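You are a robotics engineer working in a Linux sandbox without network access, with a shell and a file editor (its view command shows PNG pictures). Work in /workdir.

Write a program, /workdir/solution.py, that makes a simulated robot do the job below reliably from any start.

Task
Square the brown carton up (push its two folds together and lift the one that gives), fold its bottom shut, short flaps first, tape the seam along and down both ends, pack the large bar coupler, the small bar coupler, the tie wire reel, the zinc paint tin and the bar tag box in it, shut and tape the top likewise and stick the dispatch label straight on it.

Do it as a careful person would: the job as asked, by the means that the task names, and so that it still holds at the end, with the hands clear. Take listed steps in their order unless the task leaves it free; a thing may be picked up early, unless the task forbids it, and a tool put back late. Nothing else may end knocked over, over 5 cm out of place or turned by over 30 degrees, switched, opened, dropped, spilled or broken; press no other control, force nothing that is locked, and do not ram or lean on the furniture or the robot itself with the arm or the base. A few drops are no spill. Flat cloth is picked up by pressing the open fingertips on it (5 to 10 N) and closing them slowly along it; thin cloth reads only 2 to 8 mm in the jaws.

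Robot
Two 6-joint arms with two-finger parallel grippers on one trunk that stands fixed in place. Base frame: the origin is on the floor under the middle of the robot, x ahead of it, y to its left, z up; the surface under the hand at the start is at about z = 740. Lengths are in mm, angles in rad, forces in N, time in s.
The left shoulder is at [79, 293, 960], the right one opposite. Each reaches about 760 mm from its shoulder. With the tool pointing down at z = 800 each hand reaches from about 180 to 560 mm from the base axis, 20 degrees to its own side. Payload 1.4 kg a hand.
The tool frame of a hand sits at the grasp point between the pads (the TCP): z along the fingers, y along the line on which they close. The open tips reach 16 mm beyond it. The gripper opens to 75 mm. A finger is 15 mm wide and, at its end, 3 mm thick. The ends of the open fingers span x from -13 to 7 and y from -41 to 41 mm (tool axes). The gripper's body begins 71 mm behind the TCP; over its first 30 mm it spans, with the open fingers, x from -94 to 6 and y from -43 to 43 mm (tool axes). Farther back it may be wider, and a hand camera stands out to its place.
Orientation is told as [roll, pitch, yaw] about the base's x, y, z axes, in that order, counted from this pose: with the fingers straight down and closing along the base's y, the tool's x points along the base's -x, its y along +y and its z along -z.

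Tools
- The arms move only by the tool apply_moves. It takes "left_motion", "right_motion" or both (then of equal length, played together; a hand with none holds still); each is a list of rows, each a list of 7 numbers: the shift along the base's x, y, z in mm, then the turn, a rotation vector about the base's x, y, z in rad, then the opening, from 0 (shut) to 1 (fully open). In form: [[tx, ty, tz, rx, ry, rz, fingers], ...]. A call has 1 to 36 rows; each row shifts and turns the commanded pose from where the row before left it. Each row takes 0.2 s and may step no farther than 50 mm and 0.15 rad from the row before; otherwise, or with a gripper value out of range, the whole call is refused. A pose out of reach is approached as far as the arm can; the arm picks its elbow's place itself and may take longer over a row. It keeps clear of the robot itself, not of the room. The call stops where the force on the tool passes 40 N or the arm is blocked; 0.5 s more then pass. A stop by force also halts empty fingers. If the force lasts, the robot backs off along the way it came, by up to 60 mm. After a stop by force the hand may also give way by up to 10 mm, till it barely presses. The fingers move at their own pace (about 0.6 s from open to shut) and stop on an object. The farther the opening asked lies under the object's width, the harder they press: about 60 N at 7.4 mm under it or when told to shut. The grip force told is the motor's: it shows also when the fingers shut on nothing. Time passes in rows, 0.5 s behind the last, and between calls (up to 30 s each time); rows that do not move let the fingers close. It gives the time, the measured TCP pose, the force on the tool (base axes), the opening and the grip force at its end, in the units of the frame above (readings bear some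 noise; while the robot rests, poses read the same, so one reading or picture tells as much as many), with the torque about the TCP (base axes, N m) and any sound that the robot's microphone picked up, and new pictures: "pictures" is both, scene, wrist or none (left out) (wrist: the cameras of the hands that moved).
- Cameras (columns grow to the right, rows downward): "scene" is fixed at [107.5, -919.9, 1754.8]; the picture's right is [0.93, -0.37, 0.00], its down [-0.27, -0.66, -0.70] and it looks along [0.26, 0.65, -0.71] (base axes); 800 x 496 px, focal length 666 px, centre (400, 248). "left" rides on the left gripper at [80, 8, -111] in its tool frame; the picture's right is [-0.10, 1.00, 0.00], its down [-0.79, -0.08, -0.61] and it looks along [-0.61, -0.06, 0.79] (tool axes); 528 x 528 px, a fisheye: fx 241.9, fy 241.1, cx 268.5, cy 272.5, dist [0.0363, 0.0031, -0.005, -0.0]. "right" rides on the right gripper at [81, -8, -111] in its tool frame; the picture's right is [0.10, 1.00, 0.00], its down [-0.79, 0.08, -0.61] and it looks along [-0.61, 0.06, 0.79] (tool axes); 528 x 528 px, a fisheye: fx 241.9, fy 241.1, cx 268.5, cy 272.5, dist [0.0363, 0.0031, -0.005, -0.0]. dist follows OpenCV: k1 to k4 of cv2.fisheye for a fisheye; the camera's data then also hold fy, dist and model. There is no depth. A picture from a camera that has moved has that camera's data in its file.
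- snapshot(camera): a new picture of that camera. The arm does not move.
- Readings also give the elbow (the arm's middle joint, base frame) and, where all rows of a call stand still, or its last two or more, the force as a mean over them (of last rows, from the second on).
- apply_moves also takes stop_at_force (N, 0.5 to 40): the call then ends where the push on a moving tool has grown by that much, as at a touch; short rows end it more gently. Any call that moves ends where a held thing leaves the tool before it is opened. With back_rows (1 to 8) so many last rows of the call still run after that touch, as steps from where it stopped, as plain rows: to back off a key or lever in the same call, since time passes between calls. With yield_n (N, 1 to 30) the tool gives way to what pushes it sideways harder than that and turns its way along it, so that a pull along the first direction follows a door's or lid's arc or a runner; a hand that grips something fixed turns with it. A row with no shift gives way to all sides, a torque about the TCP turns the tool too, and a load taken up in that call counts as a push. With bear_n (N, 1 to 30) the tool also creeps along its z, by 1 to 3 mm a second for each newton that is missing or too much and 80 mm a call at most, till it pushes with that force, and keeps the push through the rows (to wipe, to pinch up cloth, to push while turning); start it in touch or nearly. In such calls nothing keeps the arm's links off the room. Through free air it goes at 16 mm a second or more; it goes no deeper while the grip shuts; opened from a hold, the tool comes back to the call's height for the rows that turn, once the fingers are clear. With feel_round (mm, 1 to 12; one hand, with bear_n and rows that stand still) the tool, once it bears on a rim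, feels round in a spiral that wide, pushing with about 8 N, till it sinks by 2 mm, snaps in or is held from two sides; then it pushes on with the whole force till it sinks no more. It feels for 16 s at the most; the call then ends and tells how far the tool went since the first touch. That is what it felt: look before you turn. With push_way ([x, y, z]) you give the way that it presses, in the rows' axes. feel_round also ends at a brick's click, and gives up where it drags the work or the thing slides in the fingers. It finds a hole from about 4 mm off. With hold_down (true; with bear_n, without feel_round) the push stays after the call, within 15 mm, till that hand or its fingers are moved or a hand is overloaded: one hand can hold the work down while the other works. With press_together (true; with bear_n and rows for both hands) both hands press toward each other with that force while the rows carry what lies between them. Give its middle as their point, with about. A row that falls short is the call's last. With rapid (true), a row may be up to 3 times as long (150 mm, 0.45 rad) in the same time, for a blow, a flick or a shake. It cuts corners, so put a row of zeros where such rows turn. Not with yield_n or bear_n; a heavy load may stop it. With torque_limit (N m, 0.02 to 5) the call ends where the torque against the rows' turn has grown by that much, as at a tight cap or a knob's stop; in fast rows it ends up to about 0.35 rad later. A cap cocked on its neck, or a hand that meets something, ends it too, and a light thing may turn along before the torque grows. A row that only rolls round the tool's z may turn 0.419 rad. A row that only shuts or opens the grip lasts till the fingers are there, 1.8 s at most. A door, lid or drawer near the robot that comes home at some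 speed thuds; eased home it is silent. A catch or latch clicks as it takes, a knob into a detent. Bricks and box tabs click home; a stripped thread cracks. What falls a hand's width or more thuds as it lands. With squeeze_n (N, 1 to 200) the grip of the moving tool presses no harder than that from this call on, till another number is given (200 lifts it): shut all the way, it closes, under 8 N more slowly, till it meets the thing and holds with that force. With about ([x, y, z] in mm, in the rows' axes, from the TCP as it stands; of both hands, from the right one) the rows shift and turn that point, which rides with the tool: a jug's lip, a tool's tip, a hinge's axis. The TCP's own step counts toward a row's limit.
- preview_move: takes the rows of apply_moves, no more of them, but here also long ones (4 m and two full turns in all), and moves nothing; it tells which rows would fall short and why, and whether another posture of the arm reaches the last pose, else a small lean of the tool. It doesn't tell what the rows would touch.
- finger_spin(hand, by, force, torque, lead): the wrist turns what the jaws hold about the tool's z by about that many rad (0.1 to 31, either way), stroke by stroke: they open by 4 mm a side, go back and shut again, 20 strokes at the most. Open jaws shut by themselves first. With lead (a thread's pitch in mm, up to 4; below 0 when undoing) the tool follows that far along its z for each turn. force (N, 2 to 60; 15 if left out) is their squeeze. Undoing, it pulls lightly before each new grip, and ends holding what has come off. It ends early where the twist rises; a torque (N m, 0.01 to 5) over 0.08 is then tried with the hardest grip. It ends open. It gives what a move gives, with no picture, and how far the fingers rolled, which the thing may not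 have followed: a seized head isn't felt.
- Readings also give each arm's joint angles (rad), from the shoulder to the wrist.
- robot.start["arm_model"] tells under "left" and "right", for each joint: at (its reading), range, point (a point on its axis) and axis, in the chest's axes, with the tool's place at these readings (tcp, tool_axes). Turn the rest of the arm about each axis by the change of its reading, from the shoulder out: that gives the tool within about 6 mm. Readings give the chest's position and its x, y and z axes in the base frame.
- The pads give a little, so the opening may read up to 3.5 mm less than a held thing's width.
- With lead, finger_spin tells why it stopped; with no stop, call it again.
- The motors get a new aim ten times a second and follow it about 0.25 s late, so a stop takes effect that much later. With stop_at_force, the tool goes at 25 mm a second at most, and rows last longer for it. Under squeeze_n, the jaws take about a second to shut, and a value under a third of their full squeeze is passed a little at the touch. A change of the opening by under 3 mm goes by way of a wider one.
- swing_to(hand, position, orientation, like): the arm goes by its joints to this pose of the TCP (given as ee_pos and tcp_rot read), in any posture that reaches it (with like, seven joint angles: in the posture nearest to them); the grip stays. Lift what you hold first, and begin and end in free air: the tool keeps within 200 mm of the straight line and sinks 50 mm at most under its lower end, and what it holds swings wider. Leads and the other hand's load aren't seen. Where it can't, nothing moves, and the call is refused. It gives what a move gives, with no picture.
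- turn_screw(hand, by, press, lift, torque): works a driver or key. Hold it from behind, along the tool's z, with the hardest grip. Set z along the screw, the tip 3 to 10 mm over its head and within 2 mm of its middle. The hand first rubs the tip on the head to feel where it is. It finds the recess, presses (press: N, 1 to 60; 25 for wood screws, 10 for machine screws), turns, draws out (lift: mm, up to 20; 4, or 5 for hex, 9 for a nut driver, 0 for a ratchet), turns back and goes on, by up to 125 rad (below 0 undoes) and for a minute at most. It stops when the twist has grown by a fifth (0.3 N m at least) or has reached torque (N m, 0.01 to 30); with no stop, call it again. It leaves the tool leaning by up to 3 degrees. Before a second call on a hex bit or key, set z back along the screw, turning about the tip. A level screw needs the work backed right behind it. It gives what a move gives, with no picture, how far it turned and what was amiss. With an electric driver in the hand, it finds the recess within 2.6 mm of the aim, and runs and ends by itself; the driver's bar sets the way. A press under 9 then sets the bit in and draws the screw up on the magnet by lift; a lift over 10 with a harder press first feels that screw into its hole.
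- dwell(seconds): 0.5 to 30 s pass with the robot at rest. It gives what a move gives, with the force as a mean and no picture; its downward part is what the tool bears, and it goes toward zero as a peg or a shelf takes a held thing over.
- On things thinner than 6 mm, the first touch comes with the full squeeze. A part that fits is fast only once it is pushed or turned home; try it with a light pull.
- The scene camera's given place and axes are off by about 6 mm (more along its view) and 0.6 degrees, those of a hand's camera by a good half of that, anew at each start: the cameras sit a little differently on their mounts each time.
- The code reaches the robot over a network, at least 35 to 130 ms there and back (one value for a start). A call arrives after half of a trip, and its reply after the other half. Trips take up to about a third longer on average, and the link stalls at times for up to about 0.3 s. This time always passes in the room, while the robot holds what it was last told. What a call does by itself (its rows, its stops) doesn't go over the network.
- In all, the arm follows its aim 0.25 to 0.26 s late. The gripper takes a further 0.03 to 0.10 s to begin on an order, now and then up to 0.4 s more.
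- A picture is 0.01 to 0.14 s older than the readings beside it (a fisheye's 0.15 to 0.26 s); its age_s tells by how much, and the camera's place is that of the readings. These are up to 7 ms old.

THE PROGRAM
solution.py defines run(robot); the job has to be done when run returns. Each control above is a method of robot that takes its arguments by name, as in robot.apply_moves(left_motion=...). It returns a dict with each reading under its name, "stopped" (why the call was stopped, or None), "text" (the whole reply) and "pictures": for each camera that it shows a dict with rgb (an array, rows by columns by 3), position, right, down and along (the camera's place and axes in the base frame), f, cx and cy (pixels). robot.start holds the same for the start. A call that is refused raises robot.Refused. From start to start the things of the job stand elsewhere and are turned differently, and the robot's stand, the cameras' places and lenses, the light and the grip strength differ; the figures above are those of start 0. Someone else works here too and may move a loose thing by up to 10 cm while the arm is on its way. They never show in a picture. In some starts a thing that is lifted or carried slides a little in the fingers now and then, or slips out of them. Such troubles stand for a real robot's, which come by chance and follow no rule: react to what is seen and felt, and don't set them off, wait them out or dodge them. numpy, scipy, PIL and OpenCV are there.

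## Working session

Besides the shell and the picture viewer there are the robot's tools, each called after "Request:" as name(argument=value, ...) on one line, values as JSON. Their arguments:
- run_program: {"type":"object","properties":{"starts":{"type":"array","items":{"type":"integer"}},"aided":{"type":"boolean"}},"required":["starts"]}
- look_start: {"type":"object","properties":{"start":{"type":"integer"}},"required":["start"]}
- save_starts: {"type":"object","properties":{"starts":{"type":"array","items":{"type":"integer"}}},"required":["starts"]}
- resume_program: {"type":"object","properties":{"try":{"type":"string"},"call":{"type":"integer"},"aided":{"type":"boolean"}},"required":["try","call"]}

Start 0 reads:
time_s: 0.0
left_ee_pos: [349.5, 183.4, 959.2]
left_tcp_rot: [-0.007, 0.002, 0.001]
left_wrist_force: [0.1, -0.2, -0.1]
left_ft_torque: [0.02, 0.03, -0.01]
left_finger_gap: 75.0
left_finger_force: 0.0
left_joint angles: [0.333, 0.312, 0.0, 1.545, 1.283, 1.564, 0.333]
left_elbow: [156.0, 267.1, 1211.0]
right_ee_pos: [322.9, -82.2, 958.9]
right_tcp_rot: [0.005, 0.004, 0.003]
right_wrist_force: [0.0, 0.4, -0.4]
right_ft_torque: [0.0, -0.02, -0.02]
right_finger_gap: 75.0
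right_finger_force: 0.1
right_joint angles: [0.616, 0.405, 0.0, 1.421, 1.316, 1.566, 0.613]
right_elbow: [161.2, -228.0, 1202.9]
chest position: [-0.2, -0.2, 959.9]
chest axes: [[1.0, 0.0, 0.0], [0.0, 1.0, 0.0], [0.0, 0.0, 1.0]]
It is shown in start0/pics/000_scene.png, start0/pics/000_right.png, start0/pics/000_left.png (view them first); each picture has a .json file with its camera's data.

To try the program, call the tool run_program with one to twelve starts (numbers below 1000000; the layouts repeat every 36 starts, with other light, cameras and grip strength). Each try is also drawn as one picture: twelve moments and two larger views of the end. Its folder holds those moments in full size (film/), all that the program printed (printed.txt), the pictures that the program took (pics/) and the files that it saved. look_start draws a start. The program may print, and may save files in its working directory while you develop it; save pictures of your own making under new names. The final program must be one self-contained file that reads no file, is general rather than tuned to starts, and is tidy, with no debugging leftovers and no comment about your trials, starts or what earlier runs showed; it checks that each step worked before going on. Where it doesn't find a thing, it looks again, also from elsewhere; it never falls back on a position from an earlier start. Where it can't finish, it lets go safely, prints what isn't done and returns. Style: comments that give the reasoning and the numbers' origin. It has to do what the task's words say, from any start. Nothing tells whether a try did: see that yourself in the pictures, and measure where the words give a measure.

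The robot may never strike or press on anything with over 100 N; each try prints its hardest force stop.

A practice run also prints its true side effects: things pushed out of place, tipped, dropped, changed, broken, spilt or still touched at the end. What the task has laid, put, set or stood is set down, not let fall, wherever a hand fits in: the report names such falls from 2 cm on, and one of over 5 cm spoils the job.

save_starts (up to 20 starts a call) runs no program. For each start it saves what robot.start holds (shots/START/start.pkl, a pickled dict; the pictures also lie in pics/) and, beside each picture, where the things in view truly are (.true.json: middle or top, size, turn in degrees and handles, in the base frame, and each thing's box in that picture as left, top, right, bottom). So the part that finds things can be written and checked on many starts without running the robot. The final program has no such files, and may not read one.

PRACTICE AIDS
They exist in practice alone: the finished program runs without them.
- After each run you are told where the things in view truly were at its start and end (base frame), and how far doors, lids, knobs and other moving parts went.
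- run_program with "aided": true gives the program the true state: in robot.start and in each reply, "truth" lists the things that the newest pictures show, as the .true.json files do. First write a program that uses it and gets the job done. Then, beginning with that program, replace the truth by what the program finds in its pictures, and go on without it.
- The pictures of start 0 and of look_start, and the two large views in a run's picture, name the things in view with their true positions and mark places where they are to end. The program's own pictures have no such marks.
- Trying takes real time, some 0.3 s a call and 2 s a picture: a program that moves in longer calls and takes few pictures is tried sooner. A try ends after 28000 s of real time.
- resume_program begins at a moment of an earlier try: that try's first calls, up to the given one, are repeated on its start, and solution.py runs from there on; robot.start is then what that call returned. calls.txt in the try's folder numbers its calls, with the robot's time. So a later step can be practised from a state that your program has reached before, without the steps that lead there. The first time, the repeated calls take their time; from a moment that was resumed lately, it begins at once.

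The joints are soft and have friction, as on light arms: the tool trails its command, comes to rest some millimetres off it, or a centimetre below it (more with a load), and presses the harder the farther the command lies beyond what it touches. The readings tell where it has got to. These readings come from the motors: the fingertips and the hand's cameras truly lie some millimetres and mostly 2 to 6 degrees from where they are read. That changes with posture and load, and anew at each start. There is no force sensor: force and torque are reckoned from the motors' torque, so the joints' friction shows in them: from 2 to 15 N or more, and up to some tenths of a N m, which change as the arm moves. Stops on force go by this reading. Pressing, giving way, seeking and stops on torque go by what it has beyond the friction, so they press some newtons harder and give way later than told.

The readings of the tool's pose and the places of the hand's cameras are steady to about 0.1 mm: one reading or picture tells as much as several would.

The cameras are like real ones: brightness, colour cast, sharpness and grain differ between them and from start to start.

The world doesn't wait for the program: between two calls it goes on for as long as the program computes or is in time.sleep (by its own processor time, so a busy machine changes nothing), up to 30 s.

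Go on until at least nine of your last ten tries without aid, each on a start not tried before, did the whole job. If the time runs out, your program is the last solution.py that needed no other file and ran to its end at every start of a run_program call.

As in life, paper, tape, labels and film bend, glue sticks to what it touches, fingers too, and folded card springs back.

```bash
cd /workdir; ls -laR . | head -50; nproc; free -g; python3 -V
```

```text
.:
total 16
drwxr-xr-x  4 agent agent 4096 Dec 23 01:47 .
drwxr-xr-x 22 root  root  4096 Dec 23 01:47 ..
drwxr-xr-x  2 agent agent 4096 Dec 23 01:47 pics
drwxr-xr-x  3 agent agent 4096 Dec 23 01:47 start0

./pics:
total 8
drwxr-xr-x 2 agent agent 4096 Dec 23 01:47 .
drwxr-xr-x 4 agent agent 4096 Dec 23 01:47 ..

./start0:
total 12
drwxr-xr-x 3 agent agent 4096 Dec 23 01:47 .
drwxr-xr-x 4 agent agent 4096 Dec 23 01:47 ..
drwxr-xr-x 2 agent agent 4096 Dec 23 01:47 pics

./start0/pics:
total 1268
drwxr-xr-x 2 agent agent   4096 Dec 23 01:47 .
drwxr-xr-x 3 agent agent   4096 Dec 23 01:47 ..
-rw-r--r-- 1 agent agent    270 Jan  1  1970 000_left.json
-rw-r--r-- 1 agent agent 343983 Jan  1  1970 000_left.png
-rw-r--r-- 1 agent agent    268 Jan  1  1970 000_right.json
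-rw-r--r-- 1 agent agent 326861 Jan  1  1970 000_right.png
-rw-r--r-- 1 agent agent    196 Jan  1  1970 000_scene.json
-rw-r--r-- 1 agent agent 602244 Jan  1  1970 000_scene.png
2
               total        used        free      shared  buff/cache   available
Mem:               3           0           3           0           0           3
Swap:              0           0           0
Python 3.13.15
```

View /workdir/start0/pics/000_scene.png

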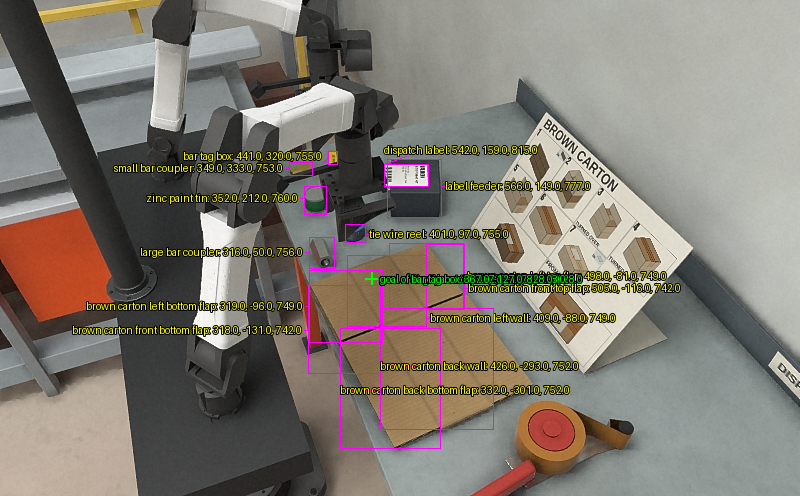

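View /workdir/start0/pics/000_right.png

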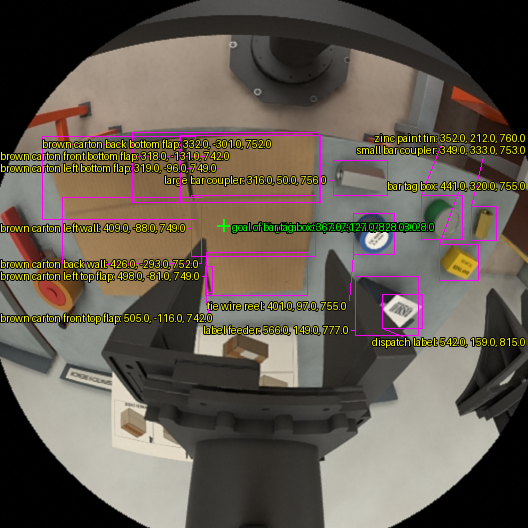

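View /workdir/start0/pics/000_left.png

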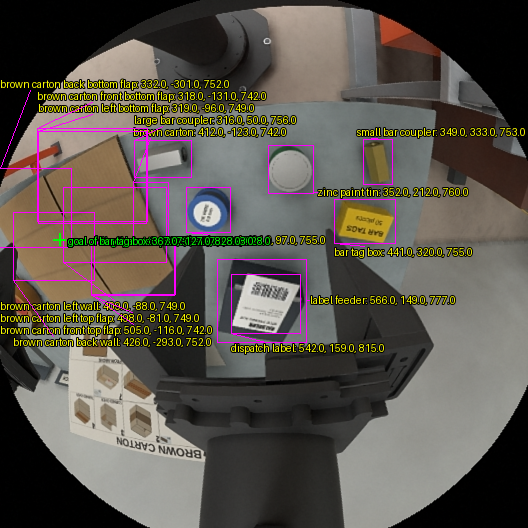

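Request:
save_starts(starts=[0,1,2,3,4,5,6,7,8,9,10,11,12,13,14,15,16,17])

```text
shots/0: start.pkl, pics/000_scene.true.json, pics/000_right.true.json, pics/000_left.true.json
shots/1: start.pkl, pics/000_scene.true.json, pics/000_right.true.json, pics/000_left.true.json
shots/2: start.pkl, pics/000_scene.true.json, pics/000_right.true.json, pics/000_left.true.json
shots/3: start.pkl, pics/000_scene.true.json, pics/000_right.true.json, pics/000_left.true.json
shots/4: start.pkl, pics/000_scene.true.json, pics/000_right.true.json, pics/000_left.true.json
shots/5: start.pkl, pics/000_scene.true.json, pics/000_right.true.json, pics/000_left.true.json
shots/6: start.pkl, pics/000_scene.true.json, pics/000_right.true.json, pics/000_left.true.json
shots/7: start.pkl, pics/000_scene.true.json, pics/000_right.true.json, pics/000_left.true.json
shots/8: start.pkl, pics/000_scene.true.json, pics/000_right.true.json, pics/000_left.true.json
shots/9: start.pkl, pics/000_scene.true.json, pics/000_right.true.json, pics/000_left.true.json
shots/10: start.pkl, pics/000_scene.true.json, pics/000_right.true.json, pics/000_left.true.json
shots/11: start.pkl, pics/000_scene.true.json, pics/000_right.true.json, pics/000_left.true.json
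shots/12: start.pkl, pics/000_scene.true.json, pics/000_right.true.json, pics/000_left.true.json
shots/13: start.pkl, pics/000_scene.true.json, pics/000_right.true.json, pics/000_left.true.json
shots/14: start.pkl, pics/000_scene.true.json, pics/000_right.true.json, pics/000_left.true.json
shots/15: start.pkl, pics/000_scene.true.json, pics/000_right.true.json, pics/000_left.true.json
shots/16: start.pkl, pics/000_scene.true.json, pics/000_right.true.json, pics/000_left.true.json
shots/17: start.pkl, pics/000_scene.true.json, pics/000_right.true.json, pics/000_left.true.json
```

Request:
save_starts(starts=[18,19,20,21,22,23,24,25,26,27,28,29,30,31,32,33,34,35])

```text
shots/18: start.pkl, pics/000_scene.true.json, pics/000_right.true.json, pics/000_left.true.json
shots/19: start.pkl, pics/000_scene.true.json, pics/000_right.true.json, pics/000_left.true.json
shots/20: start.pkl, pics/000_scene.true.json, pics/000_right.true.json, pics/000_left.true.json
shots/21: start.pkl, pics/000_scene.true.json, pics/000_right.true.json, pics/000_left.true.json
shots/22: start.pkl, pics/000_scene.true.json, pics/000_right.true.json, pics/000_left.true.json
shots/23: start.pkl, pics/000_scene.true.json, pics/000_right.true.json, pics/000_left.true.json
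shots/24: start.pkl, pics/000_scene.true.json, pics/000_right.true.json, pics/000_left.true.json
shots/25: start.pkl, pics/000_scene.true.json, pics/000_right.true.json, pics/000_left.true.json
shots/26: start.pkl, pics/000_scene.true.json, pics/000_right.true.json, pics/000_left.true.json
shots/27: start.pkl, pics/000_scene.true.json, pics/000_right.true.json, pics/000_left.true.json
shots/28: start.pkl, pics/000_scene.true.json, pics/000_right.true.json, pics/000_left.true.json
shots/29: start.pkl, pics/000_scene.true.json, pics/000_right.true.json, pics/000_left.true.json
shots/30: start.pkl, pics/000_scene.true.json, pics/000_right.true.json, pics/000_left.true.json
shots/31: start.pkl, pics/000_scene.true.json, pics/000_right.true.json, pics/000_left.true.json
shots/32: start.pkl, pics/000_scene.true.json, pics/000_right.true.json, pics/000_left.true.json
shots/33: start.pkl, pics/000_scene.true.json, pics/000_right.true.json, pics/000_left.true.json
shots/34: start.pkl, pics/000_scene.true.json, pics/000_right.true.json, pics/000_left.true.json
shots/35: start.pkl, pics/000_scene.true.json, pics/000_right.true.json, pics/000_left.true.json
```

```bash
cd /workdir; ls -R shots/0; cat shots/0/pics/000_scene.true.json; echo; cat shots/0/pics/000_right.true.json; echo; cat shots/0/pics/000_left.true.json; echo; cat shots/0/pics/000_left.json; python3 -c "
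import pickle
d=pickle.load(open('shots/0/start.pkl','rb'))
for k,v in d.items():
    if k=='pictures':
        for c,p in v.items(): print(c,{a:(b.shape if hasattr(b,'shape') and b.size>10 else b) for a,b in p.items()})
    else: print(k,repr(v))
"; pip list 2>/dev/null
```

```text
shots/0:
pics
start.pkl

shots/0/pics:
000_left.json
000_left.png
000_left.true.json
000_right.json
000_right.png
000_right.true.json
000_scene.json
000_scene.png
000_scene.true.json
{"time_s": 0.0, "things": [{"name": "brown carton", "centre": [412.0, -123.0, 742.0], "size": [240.0, 101.0, 4.0], "yaw": -85.0, "tilt": 0, "foot_top_z": [740.0, 743.0]}, {"name": "large bar coupler", "centre": [316.0, 50.0, 756.0], "size": [37.0, 60.0, 32.0], "yaw": 179.0, "tilt": 0, "foot_top_z": [740.0, 772.0], "box": [309, 237, 334, 268]}, {"name": "brown carton inside", "top": [367.0, -127.0, 828.0], "size": [228.0, 158.0], "yaw": -85.0}, {"name": "small bar coupler", "centre": [349.0, 333.0, 753.0], "size": [30.0, 50.0, 26.0], "yaw": -74.0, "tilt": 0, "foot_top_z": [740.0, 766.0], "box": [289, 162, 312, 175]}, {"name": "tie wire reel", "centre": [401.0, 97.0, 755.0], "size": [56.0, 56.0, 30.0], "yaw": 152.0, "tilt": 0, "foot_top_z": [740.0, 770.0], "box": [345, 224, 365, 242]}, {"name": "zinc paint tin", "centre": [352.0, 212.0, 760.0], "size": [52.0, 52.0, 40.0], "yaw": 169.0, "tilt": 0, "foot_top_z": [740.0, 780.0], "box": [304, 186, 326, 214]}, {"name": "bar tag box", "centre": [441.0, 320.0, 755.0], "size": [75.0, 45.0, 30.0], "yaw": -104.0, "tilt": 0, "foot_top_z": [740.0, 770.0], "box": [328, 151, 337, 164]}, {"name": "dispatch label", "centre": [542.0, 159.0, 815.0], "size": [76.0, 114.0, 0.0], "yaw": -112.0, "tilt": 0, "foot_top_z": [814.0, 816.0], "box": [384, 164, 428, 186]}, {"name": "brown carton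 left bottom flap", "centre": [319.0, -96.0, 749.0], "handles": [[287.0, -126.0, 750.0]], "moves": "turns", "axis": [0.08, -1.0, 0.03], "pivot": [362.0, -92.0, 749.0], "now": 0.0, "shut_open": [90.0, 0.0], "box": [309, 270, 382, 342]}, {"name": "brown carton front bottom flap", "centre": [318.0, -131.0, 742.0], "handles": [[280.0, -95.0, 742.0]], "moves": "turns", "axis": [-0.08, 1.0, 0.0], "pivot": [361.0, -128.0, 742.0], "now": 0.0, "shut_open": [90.0, 0.0], "box": [308, 285, 380, 373]}, {"name": "brown carton left wall", "centre": [409.0, -88.0, 749.0], "moves": "turns", "axis": [-1.0, -0.08, 0.0], "pivot": [416.0, -173.0, 750.0], "now": 2.0, "shut_open": [90.0, 0.0], "box": [347, 255, 426, 326]}, {"name": "brown carton left top flap", "centre": [498.0, -81.0, 749.0], "handles": [[533.0, -78.0, 749.0]], "moves": "turns", "axis": [-0.08, 1.0, -0.03], "pivot": [455.0, -85.0, 749.0], "now": 0.0, "shut_open": [90.0, 0.0], "box": [389, 243, 463, 308]}, {"name": "brown carton front top flap", "centre": [505.0, -116.0, 742.0], "handles": [[540.0, -113.0, 742.0]], "moves": "turns", "axis": [0.08, -1.0, 0.0], "pivot": [462.0, -119.0, 742.0], "now": 0.0, "shut_open": [90.0, 0.0], "box": [426, 244, 464, 309]}, {"name": "label feeder", "centre": [566.0, 149.0, 777.0], "size": [120.0, 118.0, 75.0], "yaw": -112.0, "tilt": 0, "foot_top_z": [740.0, 815.0], "box": [387, 159, 441, 217]}, {"name": "brown carton back bottom flap", "centre": [332.0, -301.0, 752.0], "handles": [[301.0, -342.0, 752.0]], "moves": "turns", "axis": [0.08, -1.0, 0.0], "pivot": [375.0, -297.0, 752.0], "now": 0.0, "shut_open": [90.0, 0.0], "box": [340, 328, 440, 448]}, {"name": "brown carton back wall", "centre": [426.0, -293.0, 752.0], "moves": "turns", "axis": [-1.0, -0.08, 0.0], "pivot": [436.0, -412.0, 750.0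], "now": 178.0, "shut_open": [90.0, 0.0], "box": [380, 308, 493, 429]}]}
{"time_s": 0.0, "things": [{"name": "brown carton", "centre": [412.0, -123.0, 742.0], "size": [240.0, 101.0, 4.0], "yaw": -85.0, "tilt": 0, "foot_top_z": [740.0, 743.0]}, {"name": "large bar coupler", "centre": [316.0, 50.0, 756.0], "size": [37.0, 60.0, 32.0], "yaw": 179.0, "tilt": 0, "foot_top_z": [740.0, 772.0], "box": [333, 160, 387, 195]}, {"name": "brown carton inside", "top": [367.0, -127.0, 828.0], "size": [228.0, 158.0], "yaw": -85.0}, {"name": "small bar coupler", "centre": [349.0, 333.0, 753.0], "size": [30.0, 50.0, 26.0], "yaw": -74.0, "tilt": 0, "foot_top_z": [740.0, 766.0], "box": [471, 206, 496, 240]}, {"name": "tie wire reel", "centre": [401.0, 97.0, 755.0], "size": [56.0, 56.0, 30.0], "yaw": 152.0, "tilt": 0, "foot_top_z": [740.0, 770.0], "box": [353, 213, 394, 254]}, {"name": "zinc paint tin", "centre": [352.0, 212.0, 760.0], "size": [52.0, 52.0, 40.0], "yaw": 169.0, "tilt": 0, "foot_top_z": [740.0, 780.0], "box": [421, 195, 462, 239]}, {"name": "bar tag box", "centre": [441.0, 320.0, 755.0], "size": [75.0, 45.0, 30.0], "yaw": -104.0, "tilt": 0, "foot_top_z": [740.0, 770.0], "box": [439, 244, 478, 280]}, {"name": "dispatch label", "centre": [542.0, 159.0, 815.0], "size": [76.0, 114.0, 0.0], "yaw": -112.0, "tilt": 0, "foot_top_z": [814.0, 816.0], "box": [382, 294, 422, 328]}, {"name": "brown carton left bottom flap", "centre": [319.0, -96.0, 749.0], "handles": [[287.0, -126.0, 750.0]], "moves": "turns", "axis": [0.08, -1.0, 0.03], "pivot": [362.0, -92.0, 749.0], "now": 0.0, "shut_open": [90.0, 0.0], "box": [180, 135, 320, 202]}, {"name": "brown carton front bottom flap", "centre": [318.0, -131.0, 742.0], "handles": [[280.0, -95.0, 742.0]], "moves": "turns", "axis": [-0.08, 1.0, 0.0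], "pivot": [361.0, -128.0, 742.0], "now": 0.0, "shut_open": [90.0, 0.0], "box": [132, 132, 319, 202]}, {"name": "brown carton left wall", "centre": [409.0, -88.0, 749.0], "moves": "turns", "axis": [-1.0, -0.08, 0.0], "pivot": [416.0, -173.0, 750.0], "now": 2.0, "shut_open": [90.0, 0.0], "box": [191, 195, 315, 256]}, {"name": "brown carton left top flap", "centre": [498.0, -81.0, 749.0], "handles": [[533.0, -78.0, 749.0]], "moves": "turns", "axis": [-0.08, 1.0, -0.03], "pivot": [455.0, -85.0, 749.0], "now": 0.0, "shut_open": [90.0, 0.0], "box": [206, 252, 307, 295]}, {"name": "brown carton front top flap", "centre": [505.0, -116.0, 742.0], "handles": [[540.0, -113.0, 742.0]], "moves": "turns", "axis": [0.08, -1.0, 0.0], "pivot": [462.0, -119.0, 742.0], "now": 0.0, "shut_open": [90.0, 0.0], "box": [205, 266, 212, 292]}, {"name": "label feeder", "centre": [566.0, 149.0, 777.0], "size": [120.0, 118.0, 75.0], "yaw": -112.0, "tilt": 0, "foot_top_z": [740.0, 815.0], "box": [355, 276, 418, 335]}, {"name": "brown carton back bottom flap", "centre": [332.0, -301.0, 752.0], "handles": [[301.0, -342.0, 752.0]], "moves": "turns", "axis": [0.08, -1.0, 0.0], "pivot": [375.0, -297.0, 752.0], "now": 0.0, "shut_open": [90.0, 0.0], "box": [42, 136, 195, 219]}, {"name": "brown carton back wall", "centre": [426.0, -293.0, 752.0], "moves": "turns", "axis": [-1.0, -0.08, 0.0], "pivot": [436.0, -412.0, 750.0], "now": 178.0, "shut_open": [90.0, 0.0], "box": [62, 197, 201, 263]}]}
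{"time_s": 0.0, "things": [{"name": "brown carton", "centre": [412.0, -123.0, 742.0], "size": [240.0, 101.0, 4.0], "yaw": -85.0, "tilt": 0, "foot_top_z": [740.0, 743.0], "box": [133, 182, 168, 245]}, {"name": "large bar coupler", "centre": [316.0, 50.0, 756.0], "size": [37.0, 60.0, 32.0], "yaw": 179.0, "tilt": 0, "foot_top_z": [740.0, 772.0], "box": [134, 140, 191, 177]}, {"name": "brown carton inside", "top": [367.0, -127.0, 828.0], "size": [228.0, 158.0], "yaw": -85.0}, {"name": "small bar coupler", "centre": [349.0, 333.0, 753.0], "size": [30.0, 50.0, 26.0], "yaw": -74.0, "tilt": 0, "foot_top_z": [740.0, 766.0], "box": [363, 139, 392, 184]}, {"name": "tie wire reel", "centre": [401.0, 97.0, 755.0], "size": [56.0, 56.0, 30.0], "yaw": 152.0, "tilt": 0, "foot_top_z": [740.0, 770.0], "box": [186, 187, 230, 232]}, {"name": "zinc paint tin", "centre": [352.0, 212.0, 760.0], "size": [52.0, 52.0, 40.0], "yaw": 169.0, "tilt": 0, "foot_top_z": [740.0, 780.0], "box": [268, 145, 313, 193]}, {"name": "bar tag box", "centre": [441.0, 320.0, 755.0], "size": [75.0, 45.0, 30.0], "yaw": -104.0, "tilt": 0, "foot_top_z": [740.0, 770.0], "box": [334, 199, 395, 243]}, {"name": "dispatch label", "centre": [542.0, 159.0, 815.0], "size": [76.0, 114.0, 0.0], "yaw": -112.0, "tilt": 0, "foot_top_z": [814.0, 816.0], "box": [231, 274, 300, 333]}, {"name": "brown carton left bottom flap", "centre": [319.0, -96.0, 749.0], "handles": [[287.0, -126.0, 750.0]], "moves": "turns", "axis": [0.08, -1.0, 0.03], "pivot": [362.0, -92.0, 749.0], "now": 0.0, "shut_open": [90.0, 0.0], "box": [38, 131, 146, 223]}, {"name": "brown carton front bottom flap", "centre": [318.0, -131.0, 742.0], "handles": [[280.0, -95.0, 742.0]], "moves": "turns", "axis": [-0.08, 1.0, 0.0], "pivot": [361.0, -128.0, 742.0], "now": 0.0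, "shut_open": [90.0, 0.0], "box": [37, 128, 147, 221]}, {"name": "brown carton left wall", "centre": [409.0, -88.0, 749.0], "moves": "turns", "axis": [-1.0, -0.08, 0.0], "pivot": [416.0, -173.0, 750.0], "now": 2.0, "shut_open": [90.0, 0.0], "box": [63, 187, 166, 262]}, {"name": "brown carton left top flap", "centre": [498.0, -81.0, 749.0], "handles": [[533.0, -78.0, 749.0]], "moves": "turns", "axis": [-0.08, 1.0, -0.03], "pivot": [455.0, -85.0, 749.0], "now": 0.0, "shut_open": [90.0, 0.0], "box": [91, 242, 174, 295]}, {"name": "brown carton front top flap", "centre": [505.0, -116.0, 742.0], "handles": [[540.0, -113.0, 742.0]], "moves": "turns", "axis": [0.08, -1.0, 0.0], "pivot": [462.0, -119.0, 742.0], "now": 0.0, "shut_open": [90.0, 0.0], "box": [91, 243, 175, 294]}, {"name": "label feeder", "centre": [566.0, 149.0, 777.0], "size": [120.0, 118.0, 75.0], "yaw": -112.0, "tilt": 0, "foot_top_z": [740.0, 815.0], "box": [217, 259, 306, 342]}, {"name": "brown carton back bottom flap", "centre": [332.0, -301.0, 752.0], "handles": [[301.0, -342.0, 752.0]], "moves": "turns", "axis": [0.08, -1.0, 0.0], "pivot": [375.0, -297.0, 752.0], "now": 0.0, "shut_open": [90.0, 0.0], "box": [-10, 168, 71, 247]}, {"name": "brown carton back wall", "centre": [426.0, -293.0, 752.0], "moves": "turns", "axis": [-1.0, -0.08, 0.0], "pivot": [436.0, -412.0, 750.0], "now": 178.0, "shut_open": [90.0, 0.0], "box": [13, 212, 94, 280]}]}
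{"position": [269.2, 191.7, 1070.9], "right": [0.0973, 0.9952, -0.0067], "down": [0.7882, -0.073, 0.6111], "along": [0.6077, -0.0648, -0.7915], "f": 241.9, "cx": 268.5, "cy": 272.5, "fy": 241.1, "dist": [0.0363, 0.0031, -0.005, -0.0], "model": "fisheye", "age_s": 0.199}stopped None
text 'time_s: 0.0\nleft_ee_pos: [349.5, 183.4, 959.2]\nleft_tcp_rot: [-0.007, 0.002, 0.001]\nleft_wrist_force: [0.1, -0.2, -0.1]\nleft_ft_torque: [0.02, 0.03, -0.01]\nleft_finger_gap: 75.0\nleft_finger_force: 0.0\nleft_joint angles: [0.333, 0.312, 0.0, 1.545, 1.283, 1.564, 0.333]\nleft_elbow: [156.0, 267.1, 1211.0]\nright_ee_pos: [322.9, -82.2, 958.9]\nright_tcp_rot: [0.005, 0.004, 0.003]\nright_wrist_force: [0.0, 0.4, -0.4]\nright_ft_torque: [0.0, -0.02, -0.02]\nright_finger_gap: 75.0\nright_finger_force: 0.1\nright_joint angles: [0.616, 0.405, 0.0, 1.421, 1.316, 1.566, 0.613]\nright_elbow: [161.2, -228.0, 1202.9]\nchest position: [-0.2, -0.2, 959.9]\nchest axes: [[1.0, 0.0, 0.0], [0.0, 1.0, 0.0], [0.0, 0.0, 1.0]]'
time_s 0.0
left_ee_pos [349.5, 183.4, 959.2]
left_tcp_rot [-0.007, 0.002, 0.001]
left_wrist_force [0.1, -0.2, -0.1]
left_ft_torque [0.02, 0.03, -0.01]
left_finger_gap 75.0
left_finger_force 0.0
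left_joint angles [0.333, 0.312, 0.0, 1.545, 1.283, 1.564, 0.333]
left_elbow [156.0, 267.1, 1211.0]
right_ee_pos [322.9, -82.2, 958.9]
right_tcp_rot [0.005, 0.004, 0.003]
right_wrist_force [0.0, 0.4, -0.4]
right_ft_torque [0.0, -0.02, -0.02]
right_finger_gap 75.0
right_finger_force 0.1
right_joint angles [0.616, 0.405, 0.0, 1.421, 1.316, 1.566, 0.613]
right_elbow [161.2, -228.0, 1202.9]
chest position [-0.2, -0.2, 959.9]
chest axes [[1.0, 0.0, 0.0], [0.0, 1.0, 0.0], [0.0, 0.0, 1.0]]
scene {'position': array([ 107.5, -919.9, 1754.8]), 'right': array([ 0.9285, -0.3714,  0.    ]), 'down': array([-0.2651, -0.6628, -0.7003]), 'along': array([ 0.2601,  0.6502, -0.7138]), 'f': 666.3, 'cx': 400.0, 'cy': 248.0, 'age_s': 0.07, 'rgb': (496, 800, 3)}
right {'position': array([ 242.4,  -90.9, 1070. ]), 'right': array([-0.1001,  0.995 ,  0.0065]), 'down': array([0.7889, 0.0754, 0.6098]), 'along': array([ 0.6063,  0.0663, -0.7924]), 'f': 241.9, 'cx': 268.5, 'cy': 272.5, 'fy': 241.1, 'dist': array([ 0.0363,  0.0031, -0.005 , -0.    ]), 'model': 'fisheye', 'age_s': 0.182, 'rgb': (528, 528, 3)}
left {'position': array([ 269.2,  191.7, 1070.9]), 'right': array([ 0.0973,  0.9952, -0.0067]), 'down': array([ 0.7882, -0.073 ,  0.6111]), 'along': array([ 0.6077, -0.0648, -0.7915]), 'f': 241.9, 'cx': 268.5, 'cy': 272.5, 'fy': 241.1, 'dist': array([ 0.0363,  0.0031, -0.005 , -0.    ]), 'model': 'fisheye', 'age_s': 0.199, 'rgb': (528, 528, 3)}
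arm_model {'left': {'at': [0.33301, 0.31206, 0.0, 1.54462, 1.28369, 1.56382, 0.33406], 'range': [[-2.58309, 3.01942], [-1.53589, 2.05949], [0.0, 0.0], [0.03491, 3.05433], [-1.53589, 1.53589], [0.03491, 3.10669], [-2.05949, 2.05949]], 'point': [[60.0, 300.0, -40.9], [78.9, 293.4, 0.0], [78.9, 293.4, 0.0], [155.5, 266.9, 251.2], [393.6, 184.5, 239.7], [431.1, 171.6, 165.7], [393.7, 184.3, 130.4]], 'axis': [[0.0, 0.0, -1.0], [0.327, 0.945, 0.0], [0.0, 0.0, 0.0], [0.327, 0.945, 0.0], [0.327, 0.945, 0.0], [0.945, -0.327, 0.0012], [0.0012, 0.007, 1.0]], 'slides': [False, False, False, False, False, False, False], 'tcp': [349.5, 183.3, -0.6], 'tool_axes': [[-1.0, -0.0009, 0.0012], [-0.0009, 1.0, -0.007], [-0.0012, -0.007, -1.0]]}, 'right': {'at': [0.61523, 0.40474, 0.0, 1.42017, 1.31563, 1.56469, 0.61209], 'range': [[-2.58309, 3.01942], [-1.53589, 2.05949], [0.0, 0.0], [0.03491, 3.05433], [-1.53589, 1.53589], [0.03491, 3.10669], [-2.05949, 2.05949]], 'point': [[60.0, -300.0, -40.9], [76.3, -288.4, 0.0], [76.3, -288.4, 0.0], [161.2, -228.4, 242.7], [367.2, -82.9, 239.1], [399.5, -60.0, 165.2], [367.2, -82.6, 129.8]], 'axis': [[0.0, 0.0, 1.0], [-0.5772, 0.8166, 0.0], [0.0, 0.0, 0.0], [-0.5772, 0.8166, 0.0], [-0.5772, 0.8166, 0.0], [-0.8166, -0.5772, -0.001], [-0.0027, 0.0056, -1.0]], 'slides': [False, False, False, False, False, False, False], 'tcp': [322.8, -82.1, -1.0], 'tool_axes': [[-1.0, -0.0033, 0.0027], [-0.0032, 1.0, 0.0056], [-0.0027, 0.0056, -1.0]]}}
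```

```bash
cd /workdir; mkdir -p tmp; python3 -c "
from PIL import Image
im=Image.open('shots/0/pics/000_scene.png')
im.resize((1600,992),Image.LANCZOS).save('tmp/a.png')
im.crop((460,100,700,380)).resize((1200,1400),Image.LANCZOS).save('tmp/b.png')
"
```

```text
(no output)
```

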